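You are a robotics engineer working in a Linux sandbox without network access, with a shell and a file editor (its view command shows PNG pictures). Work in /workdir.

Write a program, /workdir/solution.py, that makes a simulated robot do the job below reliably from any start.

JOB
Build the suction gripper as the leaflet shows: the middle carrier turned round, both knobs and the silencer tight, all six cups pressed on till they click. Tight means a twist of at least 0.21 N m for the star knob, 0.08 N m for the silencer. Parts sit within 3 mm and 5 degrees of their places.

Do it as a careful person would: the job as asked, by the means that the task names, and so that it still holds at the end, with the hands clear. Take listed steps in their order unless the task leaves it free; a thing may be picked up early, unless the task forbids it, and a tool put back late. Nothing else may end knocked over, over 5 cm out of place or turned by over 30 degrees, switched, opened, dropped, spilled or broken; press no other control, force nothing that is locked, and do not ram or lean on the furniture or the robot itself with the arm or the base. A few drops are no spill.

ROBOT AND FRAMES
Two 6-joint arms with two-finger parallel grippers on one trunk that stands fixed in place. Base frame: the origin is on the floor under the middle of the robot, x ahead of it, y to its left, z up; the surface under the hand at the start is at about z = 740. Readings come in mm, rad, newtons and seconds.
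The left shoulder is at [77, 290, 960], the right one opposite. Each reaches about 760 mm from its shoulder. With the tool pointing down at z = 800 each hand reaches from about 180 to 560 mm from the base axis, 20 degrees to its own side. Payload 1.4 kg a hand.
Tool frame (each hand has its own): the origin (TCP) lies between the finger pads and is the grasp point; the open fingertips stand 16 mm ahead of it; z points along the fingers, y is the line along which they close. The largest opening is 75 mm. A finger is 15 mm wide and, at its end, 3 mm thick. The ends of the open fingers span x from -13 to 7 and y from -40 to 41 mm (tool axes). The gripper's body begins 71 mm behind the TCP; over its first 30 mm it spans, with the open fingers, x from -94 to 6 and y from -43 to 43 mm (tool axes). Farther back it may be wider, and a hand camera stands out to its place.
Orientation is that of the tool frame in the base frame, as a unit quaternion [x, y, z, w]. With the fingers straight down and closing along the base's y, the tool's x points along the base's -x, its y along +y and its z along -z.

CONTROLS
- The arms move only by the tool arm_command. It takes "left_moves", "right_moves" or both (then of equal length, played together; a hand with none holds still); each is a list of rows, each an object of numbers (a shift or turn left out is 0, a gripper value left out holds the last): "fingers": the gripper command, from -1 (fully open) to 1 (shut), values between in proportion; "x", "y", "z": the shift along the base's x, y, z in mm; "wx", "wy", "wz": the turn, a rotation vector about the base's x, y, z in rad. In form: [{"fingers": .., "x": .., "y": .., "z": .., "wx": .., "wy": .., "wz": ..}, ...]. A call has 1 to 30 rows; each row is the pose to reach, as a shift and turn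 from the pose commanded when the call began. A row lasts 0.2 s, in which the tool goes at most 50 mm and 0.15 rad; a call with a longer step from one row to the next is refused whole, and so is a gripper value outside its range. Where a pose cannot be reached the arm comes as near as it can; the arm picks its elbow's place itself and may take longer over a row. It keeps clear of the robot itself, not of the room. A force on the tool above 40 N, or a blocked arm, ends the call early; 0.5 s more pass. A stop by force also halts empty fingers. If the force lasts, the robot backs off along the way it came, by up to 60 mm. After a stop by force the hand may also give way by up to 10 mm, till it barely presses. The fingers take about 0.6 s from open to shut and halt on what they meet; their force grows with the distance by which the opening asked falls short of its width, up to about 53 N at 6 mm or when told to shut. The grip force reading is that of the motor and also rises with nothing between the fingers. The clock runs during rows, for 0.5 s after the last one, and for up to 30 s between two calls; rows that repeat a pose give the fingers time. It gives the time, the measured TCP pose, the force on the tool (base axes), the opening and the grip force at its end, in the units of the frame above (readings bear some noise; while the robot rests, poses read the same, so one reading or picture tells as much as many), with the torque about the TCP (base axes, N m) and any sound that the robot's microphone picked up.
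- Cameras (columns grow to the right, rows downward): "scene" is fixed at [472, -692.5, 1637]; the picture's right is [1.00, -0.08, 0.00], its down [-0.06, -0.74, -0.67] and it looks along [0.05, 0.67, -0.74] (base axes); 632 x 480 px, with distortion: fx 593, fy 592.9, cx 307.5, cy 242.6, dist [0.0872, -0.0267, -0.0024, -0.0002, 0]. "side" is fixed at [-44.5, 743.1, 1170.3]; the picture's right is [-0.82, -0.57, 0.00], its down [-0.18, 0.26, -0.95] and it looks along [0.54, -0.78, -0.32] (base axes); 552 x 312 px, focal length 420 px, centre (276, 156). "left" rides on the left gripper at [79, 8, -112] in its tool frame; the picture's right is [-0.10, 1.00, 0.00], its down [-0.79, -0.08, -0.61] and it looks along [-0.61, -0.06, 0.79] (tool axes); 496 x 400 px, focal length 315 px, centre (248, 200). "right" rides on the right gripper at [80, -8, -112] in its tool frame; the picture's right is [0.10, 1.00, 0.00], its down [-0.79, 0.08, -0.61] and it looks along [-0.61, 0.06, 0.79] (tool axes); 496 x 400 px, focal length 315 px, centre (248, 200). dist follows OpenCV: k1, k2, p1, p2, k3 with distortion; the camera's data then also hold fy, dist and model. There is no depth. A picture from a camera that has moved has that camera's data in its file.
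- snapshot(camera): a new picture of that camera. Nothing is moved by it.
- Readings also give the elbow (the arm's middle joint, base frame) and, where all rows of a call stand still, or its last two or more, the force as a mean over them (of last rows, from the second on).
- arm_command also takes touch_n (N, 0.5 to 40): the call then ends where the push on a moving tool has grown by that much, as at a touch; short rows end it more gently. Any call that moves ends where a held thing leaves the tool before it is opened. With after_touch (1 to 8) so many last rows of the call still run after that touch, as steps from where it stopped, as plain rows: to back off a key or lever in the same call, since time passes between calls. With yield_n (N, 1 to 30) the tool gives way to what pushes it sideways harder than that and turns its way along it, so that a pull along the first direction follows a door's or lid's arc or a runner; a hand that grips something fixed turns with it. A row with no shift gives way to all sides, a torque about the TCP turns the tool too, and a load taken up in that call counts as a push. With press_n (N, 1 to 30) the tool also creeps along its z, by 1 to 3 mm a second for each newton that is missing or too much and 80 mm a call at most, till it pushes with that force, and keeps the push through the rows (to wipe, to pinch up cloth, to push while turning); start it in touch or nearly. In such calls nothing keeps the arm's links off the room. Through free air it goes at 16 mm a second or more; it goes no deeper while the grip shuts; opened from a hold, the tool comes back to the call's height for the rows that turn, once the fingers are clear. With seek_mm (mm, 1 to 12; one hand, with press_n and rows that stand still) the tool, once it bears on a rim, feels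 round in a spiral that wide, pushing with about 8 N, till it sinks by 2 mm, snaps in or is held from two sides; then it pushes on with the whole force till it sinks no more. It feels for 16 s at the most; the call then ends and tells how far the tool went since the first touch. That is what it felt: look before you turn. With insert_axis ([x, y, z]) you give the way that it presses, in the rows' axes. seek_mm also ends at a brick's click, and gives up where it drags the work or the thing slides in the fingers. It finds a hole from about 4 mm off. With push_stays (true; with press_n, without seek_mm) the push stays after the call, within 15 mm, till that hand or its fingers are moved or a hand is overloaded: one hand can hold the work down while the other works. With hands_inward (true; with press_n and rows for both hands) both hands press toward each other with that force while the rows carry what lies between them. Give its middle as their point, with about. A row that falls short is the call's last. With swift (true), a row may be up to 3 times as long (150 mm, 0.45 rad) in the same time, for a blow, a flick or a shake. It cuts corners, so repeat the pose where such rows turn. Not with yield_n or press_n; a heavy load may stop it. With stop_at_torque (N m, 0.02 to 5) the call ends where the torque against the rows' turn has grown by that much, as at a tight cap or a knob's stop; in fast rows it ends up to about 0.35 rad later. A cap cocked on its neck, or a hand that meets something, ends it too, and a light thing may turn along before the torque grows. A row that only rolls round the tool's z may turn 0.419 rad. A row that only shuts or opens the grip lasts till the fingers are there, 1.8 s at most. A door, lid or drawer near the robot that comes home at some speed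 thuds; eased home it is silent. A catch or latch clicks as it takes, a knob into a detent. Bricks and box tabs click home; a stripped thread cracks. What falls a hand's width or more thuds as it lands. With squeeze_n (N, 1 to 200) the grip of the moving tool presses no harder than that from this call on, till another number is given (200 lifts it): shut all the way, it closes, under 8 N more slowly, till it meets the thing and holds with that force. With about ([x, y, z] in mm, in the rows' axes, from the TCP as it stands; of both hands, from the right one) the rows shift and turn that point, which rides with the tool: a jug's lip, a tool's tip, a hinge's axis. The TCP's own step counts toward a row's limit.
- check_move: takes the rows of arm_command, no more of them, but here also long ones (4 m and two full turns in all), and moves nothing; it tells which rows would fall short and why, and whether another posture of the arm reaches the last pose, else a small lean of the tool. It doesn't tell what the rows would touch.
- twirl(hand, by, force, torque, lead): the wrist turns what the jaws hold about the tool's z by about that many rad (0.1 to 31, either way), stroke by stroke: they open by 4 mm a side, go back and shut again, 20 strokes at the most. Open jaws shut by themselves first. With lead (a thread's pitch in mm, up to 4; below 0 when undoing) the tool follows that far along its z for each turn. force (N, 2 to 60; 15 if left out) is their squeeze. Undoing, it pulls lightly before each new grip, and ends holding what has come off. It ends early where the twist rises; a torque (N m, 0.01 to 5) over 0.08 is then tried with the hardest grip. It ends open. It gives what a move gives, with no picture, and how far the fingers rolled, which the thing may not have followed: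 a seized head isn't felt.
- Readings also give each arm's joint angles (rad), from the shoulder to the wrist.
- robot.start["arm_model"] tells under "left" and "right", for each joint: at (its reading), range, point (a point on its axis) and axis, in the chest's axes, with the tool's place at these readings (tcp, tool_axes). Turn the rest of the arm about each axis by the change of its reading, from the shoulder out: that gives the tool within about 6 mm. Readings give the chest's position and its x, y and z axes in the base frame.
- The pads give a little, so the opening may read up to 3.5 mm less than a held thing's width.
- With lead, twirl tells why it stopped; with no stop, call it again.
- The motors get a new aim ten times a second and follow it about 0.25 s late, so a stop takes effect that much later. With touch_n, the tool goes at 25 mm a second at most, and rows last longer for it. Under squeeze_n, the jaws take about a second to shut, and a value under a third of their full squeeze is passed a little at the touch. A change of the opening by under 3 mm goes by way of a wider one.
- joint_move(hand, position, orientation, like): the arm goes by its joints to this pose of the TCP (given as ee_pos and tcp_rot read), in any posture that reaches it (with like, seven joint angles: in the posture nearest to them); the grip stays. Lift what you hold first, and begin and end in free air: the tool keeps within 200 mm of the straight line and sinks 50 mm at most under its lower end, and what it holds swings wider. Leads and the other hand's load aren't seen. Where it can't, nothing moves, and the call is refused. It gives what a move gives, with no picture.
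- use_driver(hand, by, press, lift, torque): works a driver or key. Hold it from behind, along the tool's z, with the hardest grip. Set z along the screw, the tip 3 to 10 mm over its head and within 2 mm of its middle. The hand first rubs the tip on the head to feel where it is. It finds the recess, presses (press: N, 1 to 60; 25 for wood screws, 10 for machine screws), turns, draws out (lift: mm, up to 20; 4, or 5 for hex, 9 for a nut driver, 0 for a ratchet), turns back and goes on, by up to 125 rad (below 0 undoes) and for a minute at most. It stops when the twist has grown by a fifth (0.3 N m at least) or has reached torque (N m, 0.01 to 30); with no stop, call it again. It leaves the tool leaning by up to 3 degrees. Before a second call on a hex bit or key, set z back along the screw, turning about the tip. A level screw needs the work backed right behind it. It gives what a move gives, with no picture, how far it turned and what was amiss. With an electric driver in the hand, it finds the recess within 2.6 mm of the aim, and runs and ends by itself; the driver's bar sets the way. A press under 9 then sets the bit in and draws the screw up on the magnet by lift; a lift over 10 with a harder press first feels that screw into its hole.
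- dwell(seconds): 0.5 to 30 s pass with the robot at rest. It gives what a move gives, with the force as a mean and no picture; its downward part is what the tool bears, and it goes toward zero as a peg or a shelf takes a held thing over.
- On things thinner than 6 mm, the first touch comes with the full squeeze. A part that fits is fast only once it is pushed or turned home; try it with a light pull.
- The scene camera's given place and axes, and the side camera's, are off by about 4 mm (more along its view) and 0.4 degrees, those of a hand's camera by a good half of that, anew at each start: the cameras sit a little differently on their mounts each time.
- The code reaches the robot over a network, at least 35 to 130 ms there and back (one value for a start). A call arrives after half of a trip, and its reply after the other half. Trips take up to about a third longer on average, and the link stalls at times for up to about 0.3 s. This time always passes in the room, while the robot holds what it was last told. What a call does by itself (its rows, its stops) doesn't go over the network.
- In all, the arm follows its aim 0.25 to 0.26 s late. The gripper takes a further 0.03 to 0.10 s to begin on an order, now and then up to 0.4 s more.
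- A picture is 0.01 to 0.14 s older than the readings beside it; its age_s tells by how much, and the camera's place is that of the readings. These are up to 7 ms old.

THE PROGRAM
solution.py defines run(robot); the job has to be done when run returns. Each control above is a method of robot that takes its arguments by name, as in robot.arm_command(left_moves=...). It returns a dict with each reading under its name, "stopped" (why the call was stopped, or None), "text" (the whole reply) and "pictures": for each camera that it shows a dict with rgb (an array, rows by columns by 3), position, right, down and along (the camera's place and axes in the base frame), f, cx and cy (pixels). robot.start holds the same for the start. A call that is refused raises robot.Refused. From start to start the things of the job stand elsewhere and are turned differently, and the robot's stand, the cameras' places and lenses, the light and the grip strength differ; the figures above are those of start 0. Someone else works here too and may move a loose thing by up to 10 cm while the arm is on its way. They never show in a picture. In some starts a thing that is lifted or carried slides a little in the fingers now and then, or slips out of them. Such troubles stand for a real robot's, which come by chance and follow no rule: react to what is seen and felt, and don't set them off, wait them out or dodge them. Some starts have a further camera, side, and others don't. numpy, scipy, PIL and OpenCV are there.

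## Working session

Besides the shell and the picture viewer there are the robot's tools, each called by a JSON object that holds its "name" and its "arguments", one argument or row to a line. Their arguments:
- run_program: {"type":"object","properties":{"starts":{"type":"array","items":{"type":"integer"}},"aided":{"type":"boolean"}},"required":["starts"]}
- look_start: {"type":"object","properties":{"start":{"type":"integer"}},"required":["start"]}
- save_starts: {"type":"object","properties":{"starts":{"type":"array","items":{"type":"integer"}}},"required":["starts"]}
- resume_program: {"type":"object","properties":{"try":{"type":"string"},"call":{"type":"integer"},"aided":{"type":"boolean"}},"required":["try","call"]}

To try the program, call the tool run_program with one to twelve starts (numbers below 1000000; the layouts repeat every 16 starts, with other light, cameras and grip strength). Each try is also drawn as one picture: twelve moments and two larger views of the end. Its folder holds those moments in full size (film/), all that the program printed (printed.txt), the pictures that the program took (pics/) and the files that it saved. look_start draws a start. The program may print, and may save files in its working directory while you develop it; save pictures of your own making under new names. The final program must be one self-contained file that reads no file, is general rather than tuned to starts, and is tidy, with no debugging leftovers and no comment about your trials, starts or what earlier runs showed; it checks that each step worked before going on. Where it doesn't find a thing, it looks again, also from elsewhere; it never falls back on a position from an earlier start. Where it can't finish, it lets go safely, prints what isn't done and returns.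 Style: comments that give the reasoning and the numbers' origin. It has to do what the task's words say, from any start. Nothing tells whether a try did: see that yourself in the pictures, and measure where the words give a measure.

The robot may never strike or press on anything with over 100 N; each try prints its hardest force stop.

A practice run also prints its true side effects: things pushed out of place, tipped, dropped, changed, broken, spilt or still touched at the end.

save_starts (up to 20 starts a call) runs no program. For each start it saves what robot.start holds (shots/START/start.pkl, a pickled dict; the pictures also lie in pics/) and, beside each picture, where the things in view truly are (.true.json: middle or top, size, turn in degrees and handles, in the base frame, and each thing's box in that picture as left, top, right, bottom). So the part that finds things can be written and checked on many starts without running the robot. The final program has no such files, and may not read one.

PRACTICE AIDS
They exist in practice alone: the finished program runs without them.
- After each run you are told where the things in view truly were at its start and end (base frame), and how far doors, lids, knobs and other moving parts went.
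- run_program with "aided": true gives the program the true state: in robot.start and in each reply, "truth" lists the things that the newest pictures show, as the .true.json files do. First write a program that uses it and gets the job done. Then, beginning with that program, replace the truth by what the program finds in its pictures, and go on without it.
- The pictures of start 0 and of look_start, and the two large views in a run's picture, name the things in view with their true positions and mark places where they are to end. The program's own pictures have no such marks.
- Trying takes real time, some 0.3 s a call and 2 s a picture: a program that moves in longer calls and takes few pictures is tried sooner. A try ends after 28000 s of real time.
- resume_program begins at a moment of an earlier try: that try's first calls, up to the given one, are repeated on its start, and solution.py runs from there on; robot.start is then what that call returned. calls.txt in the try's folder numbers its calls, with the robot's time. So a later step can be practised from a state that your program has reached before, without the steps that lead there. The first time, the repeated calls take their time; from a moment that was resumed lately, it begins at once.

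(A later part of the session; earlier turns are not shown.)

```bash
cd /workdir; sed -n 1011,1440p solution.py
```

```text
    @staticmethod
    def raised(arm, T, level):
        """T lifted as near to the level as the arm gets it, and drawn in or pushed out as far as the reach demands."""
        inward = -rot(2, arm.outward(T[:3, 3]))[:, 0]
        lifted = (moved(T, UP * rise + inward * d)
                  for rise in np.arange(level - T[2, 3], 5, -15) for d in sorted(range(-50, 200, 10), key=abs))
        return next((U for U in lifted if arm.strain(U) < np.inf), T)


# ---------------------------------------------------------------- places in the assembly, and plans to fill them

class Slot:
    """A part's place in the base's frame.

    rise:   how far above it the part first meets its pin, stud or stem
    thread: how far above it the part comes to rest before it is turned
    twist:  what counts as tight, in N m
    """

    def __init__(self, name, kind, pose, rise, thread=0., twist=0.):
        self.name, self.kind, self.pose, self.rise, self.thread, self.twist = name, kind, pose, rise, thread, twist
        self.thing, self.clicked = None, False


def leaflet_slots():
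    """The leaflet's steps in their order. The tall stems point to the ejector, but for the middle carrier's."""
    rows = [('right', -SLOT, 1), ('middle', 0, -1), ('left', SLOT, 1)]
    on_bar = CARRIER_TOP + BAR_TOP
    return (
        [Slot(name + ' carrier', CARRIERS, flat(0, y, 0, 0 if way > 0 else np.pi), PIN_TOP) for name, y, way in rows]
        + [Slot('clamp bar', BARS, flat(0, 0, CARRIER_TOP, np.pi / 2), STUD_TOP - CARRIER_TOP)]
        + [Slot(name + ' knob', KNOBS, flat(0, y, on_bar), STUD_TOP - on_bar, 7.2, .21)
           for name, y in (('right', -STUD), ('left', STUD))]
        + [Slot('silencer', SILENCERS, flat(NIPPLE, 0, 0), NIPPLE_TOP, 3.8, .08)]
        + [Slot(name + ' large cup', LARGE_CUPS, flat(-way * STEM, y, 26), 7.) for name, y, way in rows[::-1]]
        + [Slot(name + ' small cup', SMALL_CUPS, flat(way * STEM, y, 44), 7.) for name, y, way in rows[::-1]])


def cheapest(offers, surcharge):
    """The best (cost, choice) of the offers. The surcharge is slow to work out, so it is asked only while it can matter."""
    best = np.inf, None
    for cost, choice in sorted(offers, key=lambda offer: offer[0]):
        if cost >= best[0]:
            break
        cost += surcharge(*choice)
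        if cost < best[0]:
            best = cost, choice
    return best


class Planner:
    """Chooses arm, grasp and, where no one grasp serves both ends, a free spot on the mat to change the grip."""
    DETOUR = 4.5    # what putting a thing down and taking it again counts, in the units of the grasps' costs
    SPOTS = list(itertools.product(range(330, 500, 40), range(-360, 401, 40)))

    def __init__(self, bench, arms):
        self.bench, self.arms = bench, arms
        self.tried = []     # arm and tool pose of each grasp that has come to nothing for the slot at hand

    @staticmethod
    def reaching(arm, T):
        """The cost of taking or leaving a part with the tool at T, as far as the arm's reach goes."""
        cost = arm.strain(T)
        return cost if cost == np.inf else cost + (arm.strain(backed(T, HOVER)) + arm.strain(moved(T, UP * 25))) / 2

    def peering(self, arm, thing, pose, T):
        """The cost of how much of a thing is hidden at the two looks on the way in to T."""
        return sum(weight * self.bench.hidden(thing, pose, backed(T, distance) @ arm.mount)
                   for distance, weight in ((HOVER, 6), (CLOSE, 20)))

    def sweep(self, arm, T, axis, kind, points):
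        """How far the hand can turn about a screw's axis from T, clockwise (below 0) and back."""
        ends = []
        for step in (-5 * DEG, 5 * DEG):
            angle = 0.
            while abs(angle) < 89 * DEG:
                U = turned(T, axis, angle + step)
                if arm.strain(U) > 2 or self.bench.room(U, kind.opening, points, 6) < 6:
                    break
                angle += step
            ends.append(angle)
        return ends

    def ending(self, slot, arm, hold, points):
        """The cost of fitting a part that is held so, and the part's best pose in the base's frame."""
        base, kind = self.bench.base, slot.kind
        axis = apply(base, slot.pose[:3, 3])
        if kind is BARS and (inv(hold) @ np.r_[PADS, 1])[0] * np.cos(heading_of(inv(hold))) > -12:
            return np.inf, None     # neither hole would show
        points = points[points[:, 2] > axis[2] + 1.5]       # the fingers stay above what the part sits on
        if kind.round:
            straight = arm.outward(axis) - heading_of(base @ slot.pose @ inv(hold))
            # Seen from the side, with a lean beyond 25 degrees, a knob's distance is misjudged by up to 2 mm.
            flat_view = (kind is KNOBS) * (max(0, np.arccos(-hold[2, 2]) / DEG - 25) / 7) ** 2
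            turns = [(straight + a * DEG, abs(a) / 20 + flat_view) for a in (0, -20, 20, -40, 40)]
        else:
            turns = [(a, 0) for a in np.arange(0, 6, kind.period)]
        offers = []
        for turn, cost in turns:
            goal = slot.pose @ flat(0, 0, 0, turn)
            T = base @ goal @ inv(hold)
            offers.append((cost + arm.strain(T) + arm.strain(moved(T, UP * (slot.rise + 12))), (goal, T)))
        cost, choice = cheapest(offers, lambda goal, T: self.bench.crowding(T, kind.opening, points, upright=True))
        if choice and slot.twist:
            first_turn = -self.sweep(arm, choice[1], axis, kind, points)[0]
            cost += max(0, 30 - first_turn / DEG) / 8
        return cost, choice and choice[0]

    def around(self, slot):
        """The points that can be in the way of fingers at a mounted part."""
        points = self.bench.points(slot.thing)
        return points[points[:, 2] > PLATE + slot.pose[2, 3] + 1.5]

    def screwing(self, slot):
        """(arm, grasp, least heading, greatest heading) for the longest strokes on a part that is on its thread."""
        kind, axis = slot.kind, slot.thing.pose[:3, 3]
        points, offers = self.around(slot), []
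        for arm, lean in itertools.product(self.arms, (10, 15, 20, 25, 30, 35, 40, 42.5, 45)):
            grasp, outward = Grasp(kind, 0, lean * DEG), arm.outward(axis)
            T = flat(*apply(self.bench.base, slot.pose[:3, 3]), outward) @ grasp.holding
            if self.reaching(arm, T) + self.bench.crowding(T, kind.opening, points) < np.inf:
                lo, hi = self.sweep(arm, T, axis, kind, points)
                stroke = (hi - lo + .01) // kind.period * kind.period if kind.period else hi - lo
                if stroke > 15 * DEG:
                    offers.append((20 / stroke + grasp.cost, (arm, grasp, outward + lo, outward + hi)))
        if not offers:
            raise Setback('neither hand can turn the %s' % slot.name)
        return min(offers, key=lambda offer: offer[0])[1]

    def righting(self, kind, arm, hold, points):
        """The cost of setting a fallen part, held so, on its feet; and the pose in which to let it go."""
        lowest = np.vstack([kind.shape.corners, apply(inv(hold), gripper(round(kind.opening))[1].corners)])
        for short, sense in itertools.product(range(0, kind.leeway + 1, 5), (1, -1) if kind.period < 6 else (1,)):
            U = grounded(frame(rot(kind.axis, sense * (kind.turn + short) * DEG)), lowest)
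            held = U @ inv(hold)
            if apply(U, kind.shape.corners)[:, 2].min() < 3 and body_height(held) >= 8:
                cost, spot = self.refuge(arm, kind, held, points)
                return cost + short / 5, None if spot is None else spot @ U
        return np.inf, None

    def plan(self, things, purpose):
        """(arm, thing, grasp, spot) or None. A spot is where the thing has to be put down first.

        purpose(arm, hold, points) gives the cost of what is to be done with the thing, and its pose then.
        """
        kind, endings = things[0].kind, {}
        points = {thing: self.bench.points(thing) for thing in things + [None]}

        def ending(arm, grasp):
            if (grasp.side or grasp.along) and kind not in (CARRIERS, BARS):    # it may hang askew on its round sides
                return np.inf
            key = (arm, grasp.lean) if kind.round else (arm, grasp.lean, grasp.heading, grasp.along)
            if key not in endings:
                endings[key] = purpose(arm, inv(grasp.holding), points[None])[0]
            return endings[key]

        def crowding(arm, thing, grasp):
            T = thing.pose @ grasp.closing
            cost = self.bench.crowding(T, kind.opening, points[thing])
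            cost += sum(2 * np.exp(-(norm(gap(T, U)[3:]) / .4) ** 2) for other, U in self.tried if other is arm)
            return cost if cost == np.inf else cost + self.peering(arm, thing, thing.pose, T)

        offers = [(grasp.cost + self.reaching(arm, thing.pose @ grasp.closing), (arm, thing, grasp))
                  for arm, thing, grasp in itertools.product(self.arms, things, grasps(kind))]
        offers = [offer for offer in offers if offer[0] < np.inf]
        direct = cheapest([(cost + ending(way[0], way[2]), way) for cost, way in offers], crowding)
        takings = [cheapest([offer for offer in offers if offer[1][0] is arm], crowding) for arm in self.arms]
        finals = sorted(((g.cost + ending(arm, g), (arm, g)) for g in grasps(kind) for arm in self.arms
                         if not (g.side or g.along or kind.round and g.heading)), key=lambda offer: offer[0])[:6]
        relay = None
        if direct[0] > min(cost for cost, _ in takings) + finals[0][0] + self.DETOUR:
            relay = self.relay(kind, [taking for taking in takings if taking[1]], finals, points)
        return relay or (direct[1] and direct[1] + (None,))

    def clearing(self, things):
        """A plan that takes the nearest neighbour of things that no hand gets at to a free spot; or None."""
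        def distance(other):
            return min(other.shape.distance(apply(inv(other.pose) @ t.pose, t.shape.skin()[0]), 50) for t in things)

        for other in sorted(self.bench.loose(), key=distance):
            plan = other not in things and distance(other) < 50 and self.plan([other], lambda *_: (0, None))
            spot = plan and self.refuge(plan[0], other.kind, plan[2].holding, self.bench.points())[1]
            if plan and spot is not None:
                return plan[:3] + (spot,)

    def hooking(self, bar):
        """(arm, tool pose, pull) to draw a bar in, best by an end, with the shut fingers set 20 mm behind it; or None."""
        points, offers = self.bench.points(bar), []
        for arm, along, lean in itertools.product(self.arms, range(-80, 81, 40), (25, 35, 45)):
            at = apply(bar.pose, [along, 0, 0])
            away = bar.pose[:3, 1] * np.sign(bar.pose[:3, 1] @ (at - arm.links.foot))
            R = hand(arm.outward(at), lean * DEG)
            T = frame(R, at + 29 * away + 3 * UP - R @ FINGER_RIM[3])
            offers.append((self.reaching(arm, T) - abs(along) / 40 + lean / 20, (arm, T, -75 * away)))

        def crowding(_, T, pull):
            return (self.bench.crowding(T, 0, points) + self.bench.crowding(moved(T, pull), 0, points)
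                    + 10 - bar.shape.distance(apply(inv(moved(bar.pose, pull / 2)), points), 10))

        return cheapest(offers, crowding)[1]

    def spots(self, arm, kind, held, near):
        """(cost, spot) for all ways to leave a part with the tool at `held` in its frame, best close to a point."""
        for x, y in self.SPOTS:
            outward = arm.outward(np.array([x, y, 0])) - heading_of(held)
            for turn in np.arange(-180, 180, 45 if kind.round else 15) * DEG:
                spot = flat(x, y, TABLE, outward + turn)
                cost = self.reaching(arm, spot @ held) + abs(turn) * kind.round + norm(near[:2] - (x, y)) / 200
                if cost < np.inf:
                    yield cost, spot

    def relay(self, kind, takings, finals, points):
        """The first leg of the cheapest way over a free spot, from which a final grasp can take the thing."""
        def crowding(arm, thing, grasp, spot, other, retake):
            cost = self.squeezing_in(kind, spot, [spot @ grasp.holding, retake], points[thing])
            return cost if cost == np.inf else cost + self.peering(other, thing, spot, retake)

        offers = []
        for first, (arm, thing, grasp) in takings:
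            for (cost, spot), (more, (other, final)) in itertools.product(
                    self.spots(arm, kind, grasp.holding, thing.pose[:3, 3]), finals):
                retake = (flat(*spot[:3, 3], other.outward(spot[:3, 3])) if kind.round else spot) @ final.holding
                offers.append((first + cost + more + self.reaching(other, retake), (arm, thing, grasp, spot, other, retake)))
        choice = cheapest(offers, crowding)[1]
        return choice and choice[:4]

    def squeezing_in(self, kind, spot, tools, points):
        """The cost of a spot's nearness to other things, and of that of the tool poses that go with it."""
        return (20 * (30 - kind.shape.distance(apply(inv(spot), points), 30))
                + sum(self.bench.crowding(T, kind.opening, points) for T in tools))

    def refuge(self, arm, kind, held, points):
        """The cost of leaving a part nearby with the tool at `held` in the spot's frame, and the best spot."""
        offers = [(cost, (spot,)) for cost, spot in self.spots(arm, kind, held, arm.pose()[:3, 3])]
        cost, choice = cheapest(offers, lambda spot: self.squeezing_in(kind, spot, [spot @ held], points))
        return cost, choice and choice[0]


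# ---------------------------------------------------------------- looking round, taking and leaving

class Workplace:
    """The two arms at the bench. Only one of them works at a time."""

    def __init__(self, robot):
        self.robot, self.bench = robot, Bench()
        self.arms = [Arm(robot, side) for side in ('left', 'right')]
        self.planner, self.visits = Planner(self.bench, self.arms), []

    # -------- getting about

    def park(self, arm):
        """Takes the arm to its own side, clear of the other arm's work and of the scene camera's view."""
        if not arm.parked:
            T = flat(250, 450 if arm.side == 'left' else -450, 980) @ frame(DOWN)
            if self.bench.base is not None:
                arm.follow(self.bench.way(arm, T))
            else:
                self.swing(arm, T)
            arm.parked = True

    def swing(self, arm, T):
        """A move high above the bench, before anything is known of it."""
        turn = Rotation.from_matrix(T[:3, :3]).as_quat()
        arm.read(self.robot.joint_move(hand=arm.side, position=T[:3, 3].tolist(), orientation=turn.tolist()))
        arm.aim, arm.parked = arm.links.ik(T), False

    def travel(self, arm, T, opening=None):
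        for other in self.arms:
            if other is not arm:
                self.park(other)
        arm.follow(self.bench.way(arm, T), rest=2, opening=opening)

    # -------- seeing

    def scene(self):
        for arm in self.arms:
            self.park(arm)
        return View(self.robot.snapshot(camera='scene')['pictures']['scene'])

    def overviews(self):
        """(picture of the bench, how far its heights may be off): the scene camera's, then the hand cameras'."""
        yield self.scene(), .01
        for arm in self.arms:
            self.swing(arm, frame(hand(0, 25 * DEG), (380, 60 if arm.side == 'left' else -60, 980)))
            yield arm.look(), 15.
            self.park(arm)

    def find_base(self):
        """The base is bolted on within both arms' reach, about square to the robot; all else is measured from it."""
        for view, z_error in self.overviews():
            information = trust((80, 80, z_error), (z_error / 4, z_error / 4, 10))
            fit = view.search(BASE, [flat(500, 0, PLATE, yaw * DEG) for yaw in range(-12, 13, 4)], 130., information)
            judged(view, BASE, fit, ())
            if fit.score > .2:      # a right fit has 0.3 or more, a wrong one under 0.1
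                self.bench.base = flat(*fit.pose[:2, 3], PLATE, yaw_of(fit.pose))
                break
        else:
            raise Setback('the base was not found')
        view = view if z_error < 1 else self.scene()
        guesses = [flat(730, y, TABLE, yaw * DEG) for y in (-20, 140) for yaw in range(-24, 25, 3)]
        fit = view.search(LEAFLET, guesses, 130., trust((80, 80, .01), (.01, 2, 10)))
        self.bench.leaflet = fit.pose if fit.share > .5 else None
        self.survey(view, .01)

    def calibrate(self, arm):
        """Looks at the base from several postures, the first from high up, as the readings may be 30 mm off."""
        arm.find_mount()
        middle = self.bench.base[:3, 3]
        for k, (back, lean, roll, distance) in enumerate([(30, 25, 0, 140), (0, 30, 70, 110), (0, 30, -70, 110),
                                                          (0, 45, 0, 110), (70, 12, 0, 110)]):
            heading = arm.outward(middle)
            T = backed(frame(hand(heading, lean * DEG) @ rot(2, roll * DEG), middle - back * rot(2, heading)[:, 0]), distance)
            if arm.strain(T) == np.inf:
                continue
            self.travel(arm, T)
            view, first = arm.look(), not arm.sightings
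            guesses = [nudge(self.bench.base, np.r_[0, 0, dz, 0, 0, a * DEG])
                       for dz in ((-20, 0, 20) if first else (0,)) for a in ((-4, 0, 4) if k < 3 else (0,))]
            fit = view.search(BASE, guesses, 70. if first else 25., trust(20, 4), slack=5 if first else 3, prior=self.bench.base)
            if fit.share > .5:
                arm.learn(fit, self.bench.base)
        if len(arm.sightings) < 3:
            raise Setback('the %s camera does not make out the base' % arm.side)

    def survey(self, view, z_error):
        """Notes where the picture shows loose parts. A part in a new place stands in for one that it does not show."""
        bench = self.bench
        for kind in KINDS:
            unseen, strangers = bench.loose(kind), []
            if not unseen and not bench.lacks(kind):
                continue
            found = detect(view, [kind], bench.solids(states=('mounted',)), z_error)
            for seen in found:
                same = next((t for t in unseen if not t.apart(seen)), None)
                if not same:
                    strangers.append(seen)
                    continue
                unseen.remove(same)
                if same.kind is kind and bench.level(same.middle()) == kind.level:     # not so for a cup that is left on the mat
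                    same.pose = seen.pose
            for seen in strangers:
                if unseen and not bench.lacks(kind):
                    stale = min(unseen, key=lambda t: norm(t.middle() - seen.middle()))
                    unseen.remove(stale)
                    bench.things.remove(stale)
                if bench.lacks(kind):
                    seen.doubtful = kind in bench.upset
                    bench.things.append(seen)
                    if kind in CUPS and not seen.doubtful:
                        bench.pegs.append(seen.pose[:2, 3])

    def patrol(self, kind):
        """Hand camera pictures of the mat on both sides of the base, first on the side where such parts are laid out."""
        arms = self.arms if kind in (BARS, CARRIERS) else self.arms[::-1]
        for arm, (x, y) in itertools.product(arms, [(440, 190), (540, 190), (440, 330), (330, 170), (370, 20)]):
            at = np.array([x, y if arm.side == 'left' else -y, TABLE])
            T = backed(frame(hand(arm.outward(at), 15 * DEG), at), 190)
            if self.bench.lacks(kind) and arm.strain(T) < np.inf:
                self.travel(arm, T, 75)
                yield arm.look(), 1.5

    def hunt(self, kind):
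        """Looks with the hand cameras for the parts of a kind that the scene camera has not shown."""
        for view, z_error in self.patrol(kind):
            self.survey(view, z_error)

    def recover(self, kind):
        """Looks for the lost parts of a kind, however they lie. What only faintly looks like one gets a close look too."""
        bench, phantoms = self.bench, []
        for view, z_error in itertools.chain([(self.scene(), .01)], self.patrol(kind)):
            found = detect(view, kind.ways, bench.solids(), z_error, least=.27)
            for thing in [t for t in found if all(t.apart(other) for other in bench.loose() + phantoms)][:2]:
                if bench.lacks(kind):
                    (bench.things if self.inspect(thing) else phantoms).append(thing)

    def visit(self, thing):
        """Takes a hand to where its camera has a good view of a thing: from another side than before."""
        at, points, offers = thing.middle(), self.bench.points(), []
        for arm, turn, lean, distance in itertools.product(self.arms, (0, -35, 35, -70, 70), (30, 10, 45), (80, 130, 180)):
            T = backed(frame(hand(arm.outward(at) + turn * DEG, lean * DEG), at), distance)
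            camera = T @ arm.mount
            cost = arm.strain(T) + abs(turn) / 70 + abs(lean - 30) / 20 + distance / 30 + norm(at - arm.links.foot) / 200
            cost += arm.parked + sum(4 * np.exp(-(norm(camera[:3, 3] - eye) / 120) ** 2) for eye in self.visits)
            offers.append((cost + 20 * self.bench.hidden(thing, thing.pose, camera), (arm, T)))
        choice = cheapest(offers, lambda _, T: 0 if self.bench.room(T, 75, points, 12) >= 12 else np.inf)[1]
        if not choice:
            raise Setback('neither hand gets a view of the %s' % thing.kind.name)
        arm, T = choice
        self.visits = self.visits[-5:] + [(T @ arm.mount)[:3, 3]]
        self.travel(arm, T, 75)
        return arm

    def lose(self, thing):
        self.bench.forget(thing)
        raise Setback('the %s is not where it was' % thing.kind.name)

    def inspect(self, thing):
        """Tells whether a thing is there, and notes how it lies. From one side a lying cup can look like a standing one."""
        views, others = [self.visit(thing).look() for _ in range(3)], self.bench.solids(thing)

        def fitted(view, way, at, yaws, reach, turn):
            guesses = [flat(*(at - rot(2, yaw) @ way.shape.middle)[:2], self.bench.level(at), yaw) for yaw in yaws]
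            fit = view.search(way.shape, guesses, reach, trust((15, 15, 3), (.5, .5, turn)), others, slack=2, keep=6)
            return judged(view, way.shape, fit, others)

        offers = []
        for way, view in itertools.product(thing.kind.upright.ways, views):
            guess = Thing(way, fitted(view, way, thing.middle(), way.yaws(), 25., 15).pose)
            fits = [fitted(other, way, guess.middle(), [yaw_of(guess.pose)], 15., 3) for other in views]
            offers.append((np.mean([fit.score for fit in fits]), way, fits))
        score, way, fits = max(offers, key=lambda offer: offer[0])
        if score > .3:
            thing.kind, thing.pose, thing.doubtful = way, max(fits, key=lambda fit: fit.score).pose, False
        return score > .3

    def sight(self, arm, thing, either_way):
        """Looks at a loose thing from close by and mends its pose. From afar a carrier's two ends look much alike."""
        view, kind, others = arm.look(), thing.kind, self.bench.solids(thing)
        turns = [0] if kind.round else [-8, -4, 0, 4, 8]

        def search(flip, depths, reach, information):
            guesses = [T for a in turns for d in depths for T in kind.variants(
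                flat(*thing.pose[:3, 3] + d * view.pose[:3, 2], yaw_of(thing.pose) + (a + flip) * DEG))]
            return judged(view, kind.shape, view.search(kind.shape, guesses, reach, information, others, slack=2), others)

        flips = (0, 180) if either_way else (0,)
        fits = [search(flip, [0], 12., trust((8, 8, 2), (.4, .4, 15))) for flip in flips]
        if max(f.score for f in fits) < .5:     # far from the base, the arm's calibration may be off by 15 mm
            fits += [search(flip, [-12, 0, 12], 22., trust((15, 15, 6), (1, 1, 15))) for flip in flips]
```

```bash
cd /workdir; sed -n 1441,1860p solution.py
```

```text
        fit = max(fits, key=lambda f: f.score)
        if fit.score < .3:
            self.lose(thing)
        thing.pose = fit.pose

    def in_hand(self, arm, view, slant=0., must=True):
        """Mends the pose of the load in the fingers. It can have slid along the pads and turned between them.
        A cup can also be jammed askew, and any part can have stayed as it stood if the fingers came at a slant.

        One picture tells a small part's tilt badly, so the tilt at the grip stands unless another fits clearly better.
        """
        kind, tool = arm.load.kind, arm.pose()
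        if not arm.holds(kind):
            raise Setback('the %s has slipped out of the fingers' % kind.name)
        T, across = tool @ arm.hold, tool[:3, 1]
        ahead = np.cross(across, T[:3, 2]) / norm(np.cross(across, T[:3, 2]))
        axes = np.c_[ahead, across, np.cross(ahead, across)]
        pads = frame(axes, apply(tool, PADS))
        spin = 20 if kind is KNOBS else 1

        def search(turns, reach, information, prior):
            guesses = [guess for R in turns for guess in kind.variants(pads @ frame(R) @ inv(pads) @ T)]
            return judged(view, kind.shape, view.search(kind.shape, guesses, reach, information, slack=1, prior=prior), ())

        firm = search([np.eye(3)], 4., trust((2, .4, 2), (.7, .7, spin), axes), tool @ arm.gripped)
        skews = [a for a in (-slant / 2, -slant) if a] + [-10 * DEG, 10 * DEG] * (kind in CUPS)
        turns = [rot(1, a * DEG) for a in (0, -6, 6, -14, 14)] + [rot(0, a) for a in skews]
        slid = search(turns, 10., trust((5, .4, 5), (1 + max(np.abs(skews), default=0) / DEG, 8, spin), axes), T)
        fit = slid if slid.merit > 1.1 * firm.merit and slid.score > firm.score else firm
        if fit.score >= .2:
            arm.hold = inv(tool) @ fit.pose
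            arm.gripped = arm.hold if fit is slid else arm.gripped
        elif must:
            raise Setback('the %s is not made out in the fingers' % kind.name)
        return fit.score >= .2

    def sight_base(self, arm, view):
        """The base's pose as this arm sees it now: what the calibration leaves over is in it."""
        shape, base, others = self.bench.assembly, self.bench.base, self.bench.solids(states=('mounted',))[1:]
        if arm.load:
            others.append((arm.load.shape, arm.pose() @ arm.hold))
        # The plate's rim has several edges side by side, so a fine search and a wide one may end on different ones.
        guesses = [moved(base, d * view.pose[:3, 2]) for d in (-5, 0, 5)]
        fit = max(view.search(shape, [base], 6., trust(3, .5), others, slack=1),
                  view.search(shape, guesses, 15., trust(5, .7), others, prior=base), key=lambda f: f.merit)
        if fit.share < .35:
            raise Setback('the base is not seen well')
        return fit.pose

    # -------- taking and leaving

    def pick(self, arm, thing, grasp):
        """Takes the thing, unless a closer look shows that this grasp will not do."""
        kind, T = thing.kind, thing.pose @ grasp.closing
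        self.travel(arm, backed(T, HOVER), kind.opening)
        either_way = kind is CARRIERS
        for distance in (CLOSE, 0):
            before, planned = thing.pose, T
            if either_way and not distance or self.bench.hidden(thing, before, arm.pose() @ arm.mount) < .4:
                self.sight(arm, thing, either_way)
                either_way = False
            T = moved(T, thing.pose[:3, 3] - before[:3, 3]) if kind.round else thing.pose @ grasp.closing
            if (norm(gap(T, planned)[3:]) > 20 * DEG
                    or arm.strain(T) + self.bench.crowding(T, kind.opening, self.bench.points(thing)) == np.inf):
                return False
            arm.go(backed(T, distance))
        arm.settle(T, 2.5)
        if norm(gap(arm.pose(), T)[:3]) > 8:
            arm.go(backed(T, HOVER), free=False)
            return False
        # The pads centre and square the part; only the hand's miss in their own plane stays in the hold.
        miss = inv(T) @ arm.pose()
        arm.grip(kind)
        arm.load, thing.state = thing, 'held'
        arm.hold = arm.gripped = inv(grasp.holding @ frame(rot(1, np.arcsin(miss[0, 2])), miss[:3, 3] * [1, 0, 1]))
        arm.go(moved(arm.pose(), UP * 25), step=6.)
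        self.in_hand(arm, arm.look(), grasp.side)
        return True

    def let_go(self, arm, kind):
        """Opens the fingers and draws them back. With any pressure left, the hand would dip as it opens."""
        arm.relax()
        arm.open(kind.opening)
        arm.load = None
        arm.go(backed(arm.pose(), 45), step=8.)

    def put_down(self, arm, spot, righted=False):
        """Brings the load to a pose on the mat and lets it go. A part that may not stand well there gets a look later."""
        thing, kind = arm.load, arm.load.kind
        if kind.round and not righted:
            spot = spot @ flat(0, 0, 0, -heading_of(inv(arm.hold)))
        self.travel(arm, moved(leaving(kind, arm.hold, spot), UP * (TABLE + 25)))
        seen = self.in_hand(arm, arm.look(), must=False)
        arm.go(moved(leaving(kind, arm.hold, spot), UP * (TABLE - 4)), step=5., free=False)
        left = arm.pose() @ arm.hold
        thing.doubtful = kind is not kind.upright or not seen or left[2, 2] < np.cos(12 * DEG)
        if righted:
            thing.kind, left = kind.upright, left @ kind.inner
        thing.pose, thing.state = flat(*left[:2, 3], TABLE, yaw_of(left)), 'loose'
        self.let_go(arm, kind)

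    def draw_in(self, bar):
        """Draws in a bar that lies across and too far off: hooking from straight ahead reaches 30 mm farther than gripping."""
        choice = self.planner.hooking(bar)
        if choice:
            (arm, T, pull), before = choice, bar.pose
            self.travel(arm, backed(T, HOVER), 0)
            self.sight(arm, bar, False)
            T = moved(T, bar.pose[:3, 3] - before[:3, 3])
            arm.go(T)
            arm.go(moved(T, pull - 6 * UP), step=5., free=False)     # the slanting fingers tend to ride up
            arm.go(backed(moved(arm.pose(), -pull / 10), 45))

    def take(self, things, purpose):
        """Gets one of the things into a hand, in a grip that serves the purpose."""
        name = things[0].kind.name
        for _ in range(6):
            plan = self.planner.plan(things, purpose) or self.planner.clearing(things)
            if not plan:
                if things[0].kind.upright is BARS:
                    self.draw_in(things[0])
                raise Setback('no %s is within reach' % name)
            arm, thing, grasp, spot = plan
            self.planner.tried.append((arm, thing.pose @ grasp.closing))
            if self.pick(arm, thing, grasp):
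                if spot is None:
                    return arm
                self.put_down(arm, spot)
                self.planner.tried.pop()
        raise Setback('the %s cannot be brought into a good grip' % name)

    def set_up(self, thing):
        """Looks at how a thing lies, and turns it till it stands on its feet."""
        for _ in range(6):
            if thing.doubtful and not self.inspect(thing):
                self.lose(thing)
            kind = thing.kind
            if kind is kind.upright:
                return
            righting = functools.partial(self.planner.righting, kind)
            arm = self.take([thing], righting)
            spot = righting(arm, arm.hold, self.bench.points())[1]
            if spot is None:
                raise Setback('the fallen %s is held badly' % kind.name)
            self.put_down(arm, spot, righted=True)
        raise Setback('the %s does not get back on its feet' % thing.kind.name)

    def round_up(self, kind):
        """The loose parts of a kind, after any that has been lost is found again and stands."""
        bench = self.bench
        if bench.lacks(kind):
            self.recover(kind)
        if not bench.loose(kind):
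            raise Setback('no %s is to be seen' % kind.name)
        for thing in bench.loose(kind):
            self.set_up(thing)
        return bench.loose(kind)


# ---------------------------------------------------------------- the job

PITCH = 1.25        # of the studs' threads, and about that of the silencer's
SQUEEZE = 35.       # with this grip the fingers slip before a thread can suffer: at 1 N m on a knob, 0.4 on the silencer
DRAG = .23          # the joints' friction adds up to 0.16 N m to the twist that is read; the rest is margin


def height_over(view, shape, T, seat):
    """How high a round part stands over its seat, if it is on the seat's axis.

    A picture tells direction far better than distance, so the part is slid along the line of sight onto that axis.
    """
    eye, middle = apply(inv(seat), [view.pose[:3, 3], apply(T, shape.middle)])
    ray = middle - eye
    return eye[2] - ray[2] * (eye[:2] @ ray[:2]) / (ray[:2] @ ray[:2]) - shape.middle[2]


class Job(Workplace):
    def __init__(self, robot):
        super().__init__(robot)
        self.slots = leaflet_slots()

    # -------- setting parts on

    def line_up(self, arm, goal):
        """Looks at load and base together: the tool pose at which the load would sit at the goal, and its height now."""
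        view, kind = arm.look(), arm.load.kind
        self.in_hand(arm, view)
        seat, load = self.sight_base(arm, view) @ goal, arm.pose() @ arm.hold
        height = gap(load, seat)[2]
        if kind.round:
            seat = seat @ flat(0, 0, 0, yaw_of(inv(seat) @ load))
            height = (height + height_over(view, kind.shape, load, seat)) / 2
        return seat @ inv(arm.hold), height

    def lower(self, arm, slot, T):
        """From just above its pins, stud or stem, lowers the load toward its seat, where the tool would be at T."""
        touching, foot = moved(T, UP * slot.rise), arm.hold[:3, 3]
        arm.trim(touching, foot, not slot.kind.round)
        arm.dip(touching, foot, 6. if slot.kind.round else 8.)
        if slot.kind.round:
            arm.bear(moved(T, UP * min(slot.thread, slot.rise - 6)), foot, 4.)
        elif gap(touching, arm.pose())[2] > 3:      # a long part that stands on a pin would be prised round in the fingers
            arm.go(moved(T, -UP * 7), step=3., free=False, rest=2)

    def press_home(self, arm, slot, goal, T, height):
        """Presses a cup that has found its stem till it clicks. From 20 N on, the fingers would slide down the cup.

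        A cup that is held askew goes down without a click; let go for a moment, it straightens up on its stem.
        """
        for force, grip_anew in ((8., False), (12., False), (12., True), (16., True)):
            if arm.clicked or height > slot.rise - 1.5:
                break
            if grip_anew and height < 2:
                arm.open(slot.kind.opening)
                arm.grip(slot.kind)
                T, height = self.line_up(arm, goal)
            arm.bear(T, arm.hold[:3, 3], force)
            arm.relax()
            T, height = self.line_up(arm, goal)
        return arm.clicked or height < 2

    def set_on(self, arm, slot):
        """Brings the load onto its pins, stud or stem. How far ahead a small part is, is least sure, so tries vary that."""
        kind, planned, arm.clicked = slot.kind, None, False
        for ahead in (0, 0, 0, -1.5, 1.5, -3, 3, 0, 0):
            if planned is None or planned[:3, 2] @ arm.hold[:3, 2] < np.cos(5 * DEG):       # or it has turned in the fingers
                planned = arm.hold
                cost, goal = self.planner.ending(slot, arm, planned, self.bench.points())
                if cost == np.inf:
                    raise Setback('the %s is held badly' % kind.name)
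                self.travel(arm, moved(self.bench.base @ goal @ inv(planned), UP * (slot.rise + 22)))
                T, _ = self.line_up(arm, goal)
                continue
            arm.go(arm.pose(arm.joints(moved(T, UP * slot.rise)) - [0, .012, 0, 0, 0, 0]), step=4.)     # some 5 mm above
            T, _ = self.line_up(arm, goal)
            self.lower(arm, slot, moved(T, ahead * kind.round * rot(2, heading_of(T))[:, 0]))
            arm.relax()
            T, height = self.line_up(arm, goal)
            if self.press_home(arm, slot, goal, T, height) if kind in CUPS else height < slot.thread + 1.8:
                return goal
            arm.go(moved(T, UP * (slot.rise + 12)), step=5.)
        raise Setback('the %s does not go on' % slot.name)

    def gauge(self, arm, slot):
        """Looks at a mounted part: its pose as this arm sees it, and how high it stands over its seat."""
        view, thing, shape = arm.look(), slot.thing, slot.kind.shape
        shift = self.sight_base(arm, view) @ inv(self.bench.base)
        seat = shift @ self.bench.base @ slot.pose
        others = [(other, shift @ T) for other, T in self.bench.solids(thing, ('mounted',))]
        guesses, spin = slot.kind.variants(shift @ thing.pose), 20 if slot.kind is KNOBS else 1
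        fit = judged(view, shape, view.search(shape, guesses, 5., trust((1, 1, 3), (.5, .5, spin)), others, slack=1), others)
        height = height_over(view, shape, fit.pose, seat) if slot.kind.round else gap(fit.pose, seat)[2]
        if fit.score < .2 or norm(gap(fit.pose, seat)[:2]) > (5 if slot.kind.round else 3):
            raise Setback('the %s is not seen in its place' % slot.name)
        seen = seat @ flat(0, 0, height, yaw_of(inv(seat) @ fit.pose))
        thing.pose = inv(shift) @ seen
        return seen, height

    def sits(self, arm, slot):
        """Whether a look shows the mounted part in its place, and no higher than it should be before it is turned.

        A cup that has not clicked stands 1.3 mm high, which matters only where no click was heard.
        """
        try:
            return self.gauge(arm, slot)[1] < (.8 if slot.kind in CUPS and not slot.clicked else slot.thread + 2.5)
        except Setback:
            return False

    def mount(self, slot):
        """Fetches a part, sets it on, lets go and checks that it has stayed.

        After a check that has failed, two looks from elsewhere decide whether the part has to be taken again.
        """
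        thing = slot.thing
        if thing and thing.state == 'mounted' and not any(self.sits(self.visit(thing), slot) for _ in range(2)):
            thing.state = 'loose'
        if not thing or thing.state != 'mounted':
            loose = self.round_up(slot.kind)
            arm = self.take([thing] if thing in loose else loose, functools.partial(self.planner.ending, slot))
            slot.thing = None
            goal = self.set_on(arm, slot)
            self.planner.tried.clear()
            slot.thing = thing = arm.load
            thing.pose, thing.state = moved(self.bench.base @ goal, UP * slot.thread), 'mounted'
            if slot.twist:      # a first turn under a light push, so that the thread holds it
                T, axis = arm.pose(), apply(arm.pose(), arm.hold[:3, 3])
                angle = self.planner.sweep(arm, T, axis, slot.kind, self.planner.around(slot))[0]
                arm.twist(T, axis, 0., max(angle, -60 * DEG), push=3.)
            self.let_go(arm, slot.kind)
            slot.clicked = arm.clicked
            if not self.sits(arm, slot):
                raise Setback('the %s is not seen to sit right' % slot.name)
        if not slot.kind.round:
            self.bench.join(slot)

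    # -------- screwing

    def screw(self, slot, leave=0.):
        """Turns a part down its thread stroke by stroke, till it is tight or only so many mm are left."""
        kind = slot.kind
        arm, grasp, lo, hi = self.planner.screwing(slot)
        heading, seen = np.clip(arm.outward(slot.thing.pose[:3, 3]), lo, hi), slot.thing.pose
        self.travel(arm, backed(flat(*seen[:3, 3], heading) @ grasp.holding, HOVER), kind.opening)
        for distance in (CLOSE, 0):
            seen, _ = self.gauge(arm, slot)
            arm.go(backed(flat(*seen[:3, 3], heading) @ grasp.holding, distance))
        lowest = np.inf     # the least that can be left, by all looks so far and the turns since
        for _ in range(int(3 * slot.thread / PITCH * 2 * np.pi / (hi - lo))):
            seen, height = self.gauge(arm, slot)
            if leave and height < leave + .1:
                return self.let_go(arm, kind)
            T, axis = flat(*seen[:3, 3]) @ grasp.holding, seen[:3, 3]
            reach = [a for a in np.arange(lo, hi + .01, 5 * DEG) if arm.strain(turned(T, axis, a)) <= 2]
            if len(reach) < 3 or reach[-1] - reach[0] < kind.period:
                raise Setback('the %s is too far off to be turned' % slot.name)
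            # The pads have to meet two lobes of a star each, or their squeeze would turn it.
            start = reach[-1] + .1 - (reach[-1] + .1 - yaw_of(seen)) % kind.period if kind.period else reach[-1]
            end = max(reach[0], start - (height - leave) / PITCH * 2 * np.pi) if leave else reach[0]
            arm.follow([arm.joints(turned(T, axis, a)) for a in heading + (start - heading) * eased(abs(start - heading) / .17)])
            arm.grip(kind, SQUEEZE)
            lowest = min(lowest, height)
            heading, tight = self.stroke(arm, slot, T, axis, start, end, lowest < .8, 3. * (height > slot.thread - .6))
            lowest -= (start - heading) / (2 * np.pi) * PITCH
            slot.thing.pose = slot.thing.pose @ flat(0, 0, 0, heading - start)
            if tight and height < 1.5:
                return self.let_go(arm, kind)
            arm.relax()
            arm.open(kind.opening)
        raise Setback('the %s does not get tight' % slot.name)

    @staticmethod
    def stroke(arm, slot, T, axis, start, end, near_seat, push):
        """One clockwise stroke: the heading that it ends at, and whether the part has come tight.

        The soft wrist winds up by 0.1 rad for 1 N m, so near the seat the twist is read after each such step.
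        """
        steps = int((start - end) / .1) + 1 if near_seat else 1
        for a, b in itertools.pairwise(np.linspace(start, end, steps + 1)):
            twist = arm.twist(T, axis, a, b, push)
            if twist > slot.twist + DRAG:
                twist = arm.twist(T, axis, b, b - .03)      # a mere catch would give way now
                if twist > slot.twist + DRAG:
                    return heading_of(arm.pose()), True
        return end, False

    # -------- the whole

    def clear_hands(self):
        """After a setback: draws both hands clear, and puts down what they still hold."""
        for arm in self.arms:
            thing = arm.load if arm.load and arm.load.state == 'held' else None
            if thing and arm.holds(thing.kind):
                arm.go(moved(arm.pose(), UP * 30), step=6.)
                held = leaving(thing.kind, arm.hold, flat(0, 0, 0, -heading_of(inv(arm.hold)) * thing.kind.round))
                spot = self.planner.refuge(arm, thing.kind, held, self.bench.points())[1]
                if spot is None:
                    raise Setback('there is no room to put the %s down' % thing.kind.name)
                self.put_down(arm, spot)
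            elif not arm.parked:
                if thing:
                    self.bench.forget(thing)
                arm.load = None
                with contextlib.suppress(Setback):      # a slip that has come between two calls stops the next one
                    arm.relax()
                arm.open(min(75, arm.opening + 14))
                arm.go(backed(arm.pose(), 45), step=8.)

    def finish(self):
        self.clear_hands()
        for arm in self.arms:
            self.park(arm)

    def attempt(self, step, *arguments):
        """Does a step and tells whether it has worked. After a setback it looks the bench over and tries again."""
        for tries in range(6):
            try:
                if tries and self.bench.base is not None:
                    self.clear_hands()
                    self.survey(self.scene(), .01)
                step(*arguments)
                return True
            except Exception as trouble:        # a refused call or a fit that breaks down is a setback like any other
                print('Setback: %s.' % trouble)
        return False

    def steps(self):
        """The leaflet's order. One knob alone would lever the bar up, so the first waits just short of its seat."""
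        right, left, silencer = (slot for slot in self.slots if slot.twist)
        yield 'find the base', self.find_base
        for arm in self.arms[::-1]:
            yield 'calibrate the %s arm' % arm.side, self.calibrate, arm
        for kind in KINDS:
            yield 'look for each %s' % kind.name, self.hunt, kind
        for slot in self.slots:
            yield 'fit the ' + slot.name, self.mount, slot
            if slot is right:
                yield 'run the right knob down', self.screw, right, .6
            for screwed in [left, right, left] if slot is left else [silencer] * (slot is silencer):
                yield 'tighten the ' + screwed.name, self.screw, screwed

    def work(self):
        steps = list(self.steps())
        while steps:
            if not self.attempt(*steps[0][1:]):
                break
            del steps[0]
        self.attempt(self.finish)
        print('Not done: %s.' % ', '.join(step[0] for step in steps) if steps else 'The suction gripper is built.')


def run(robot):
    Job(robot).work()
```

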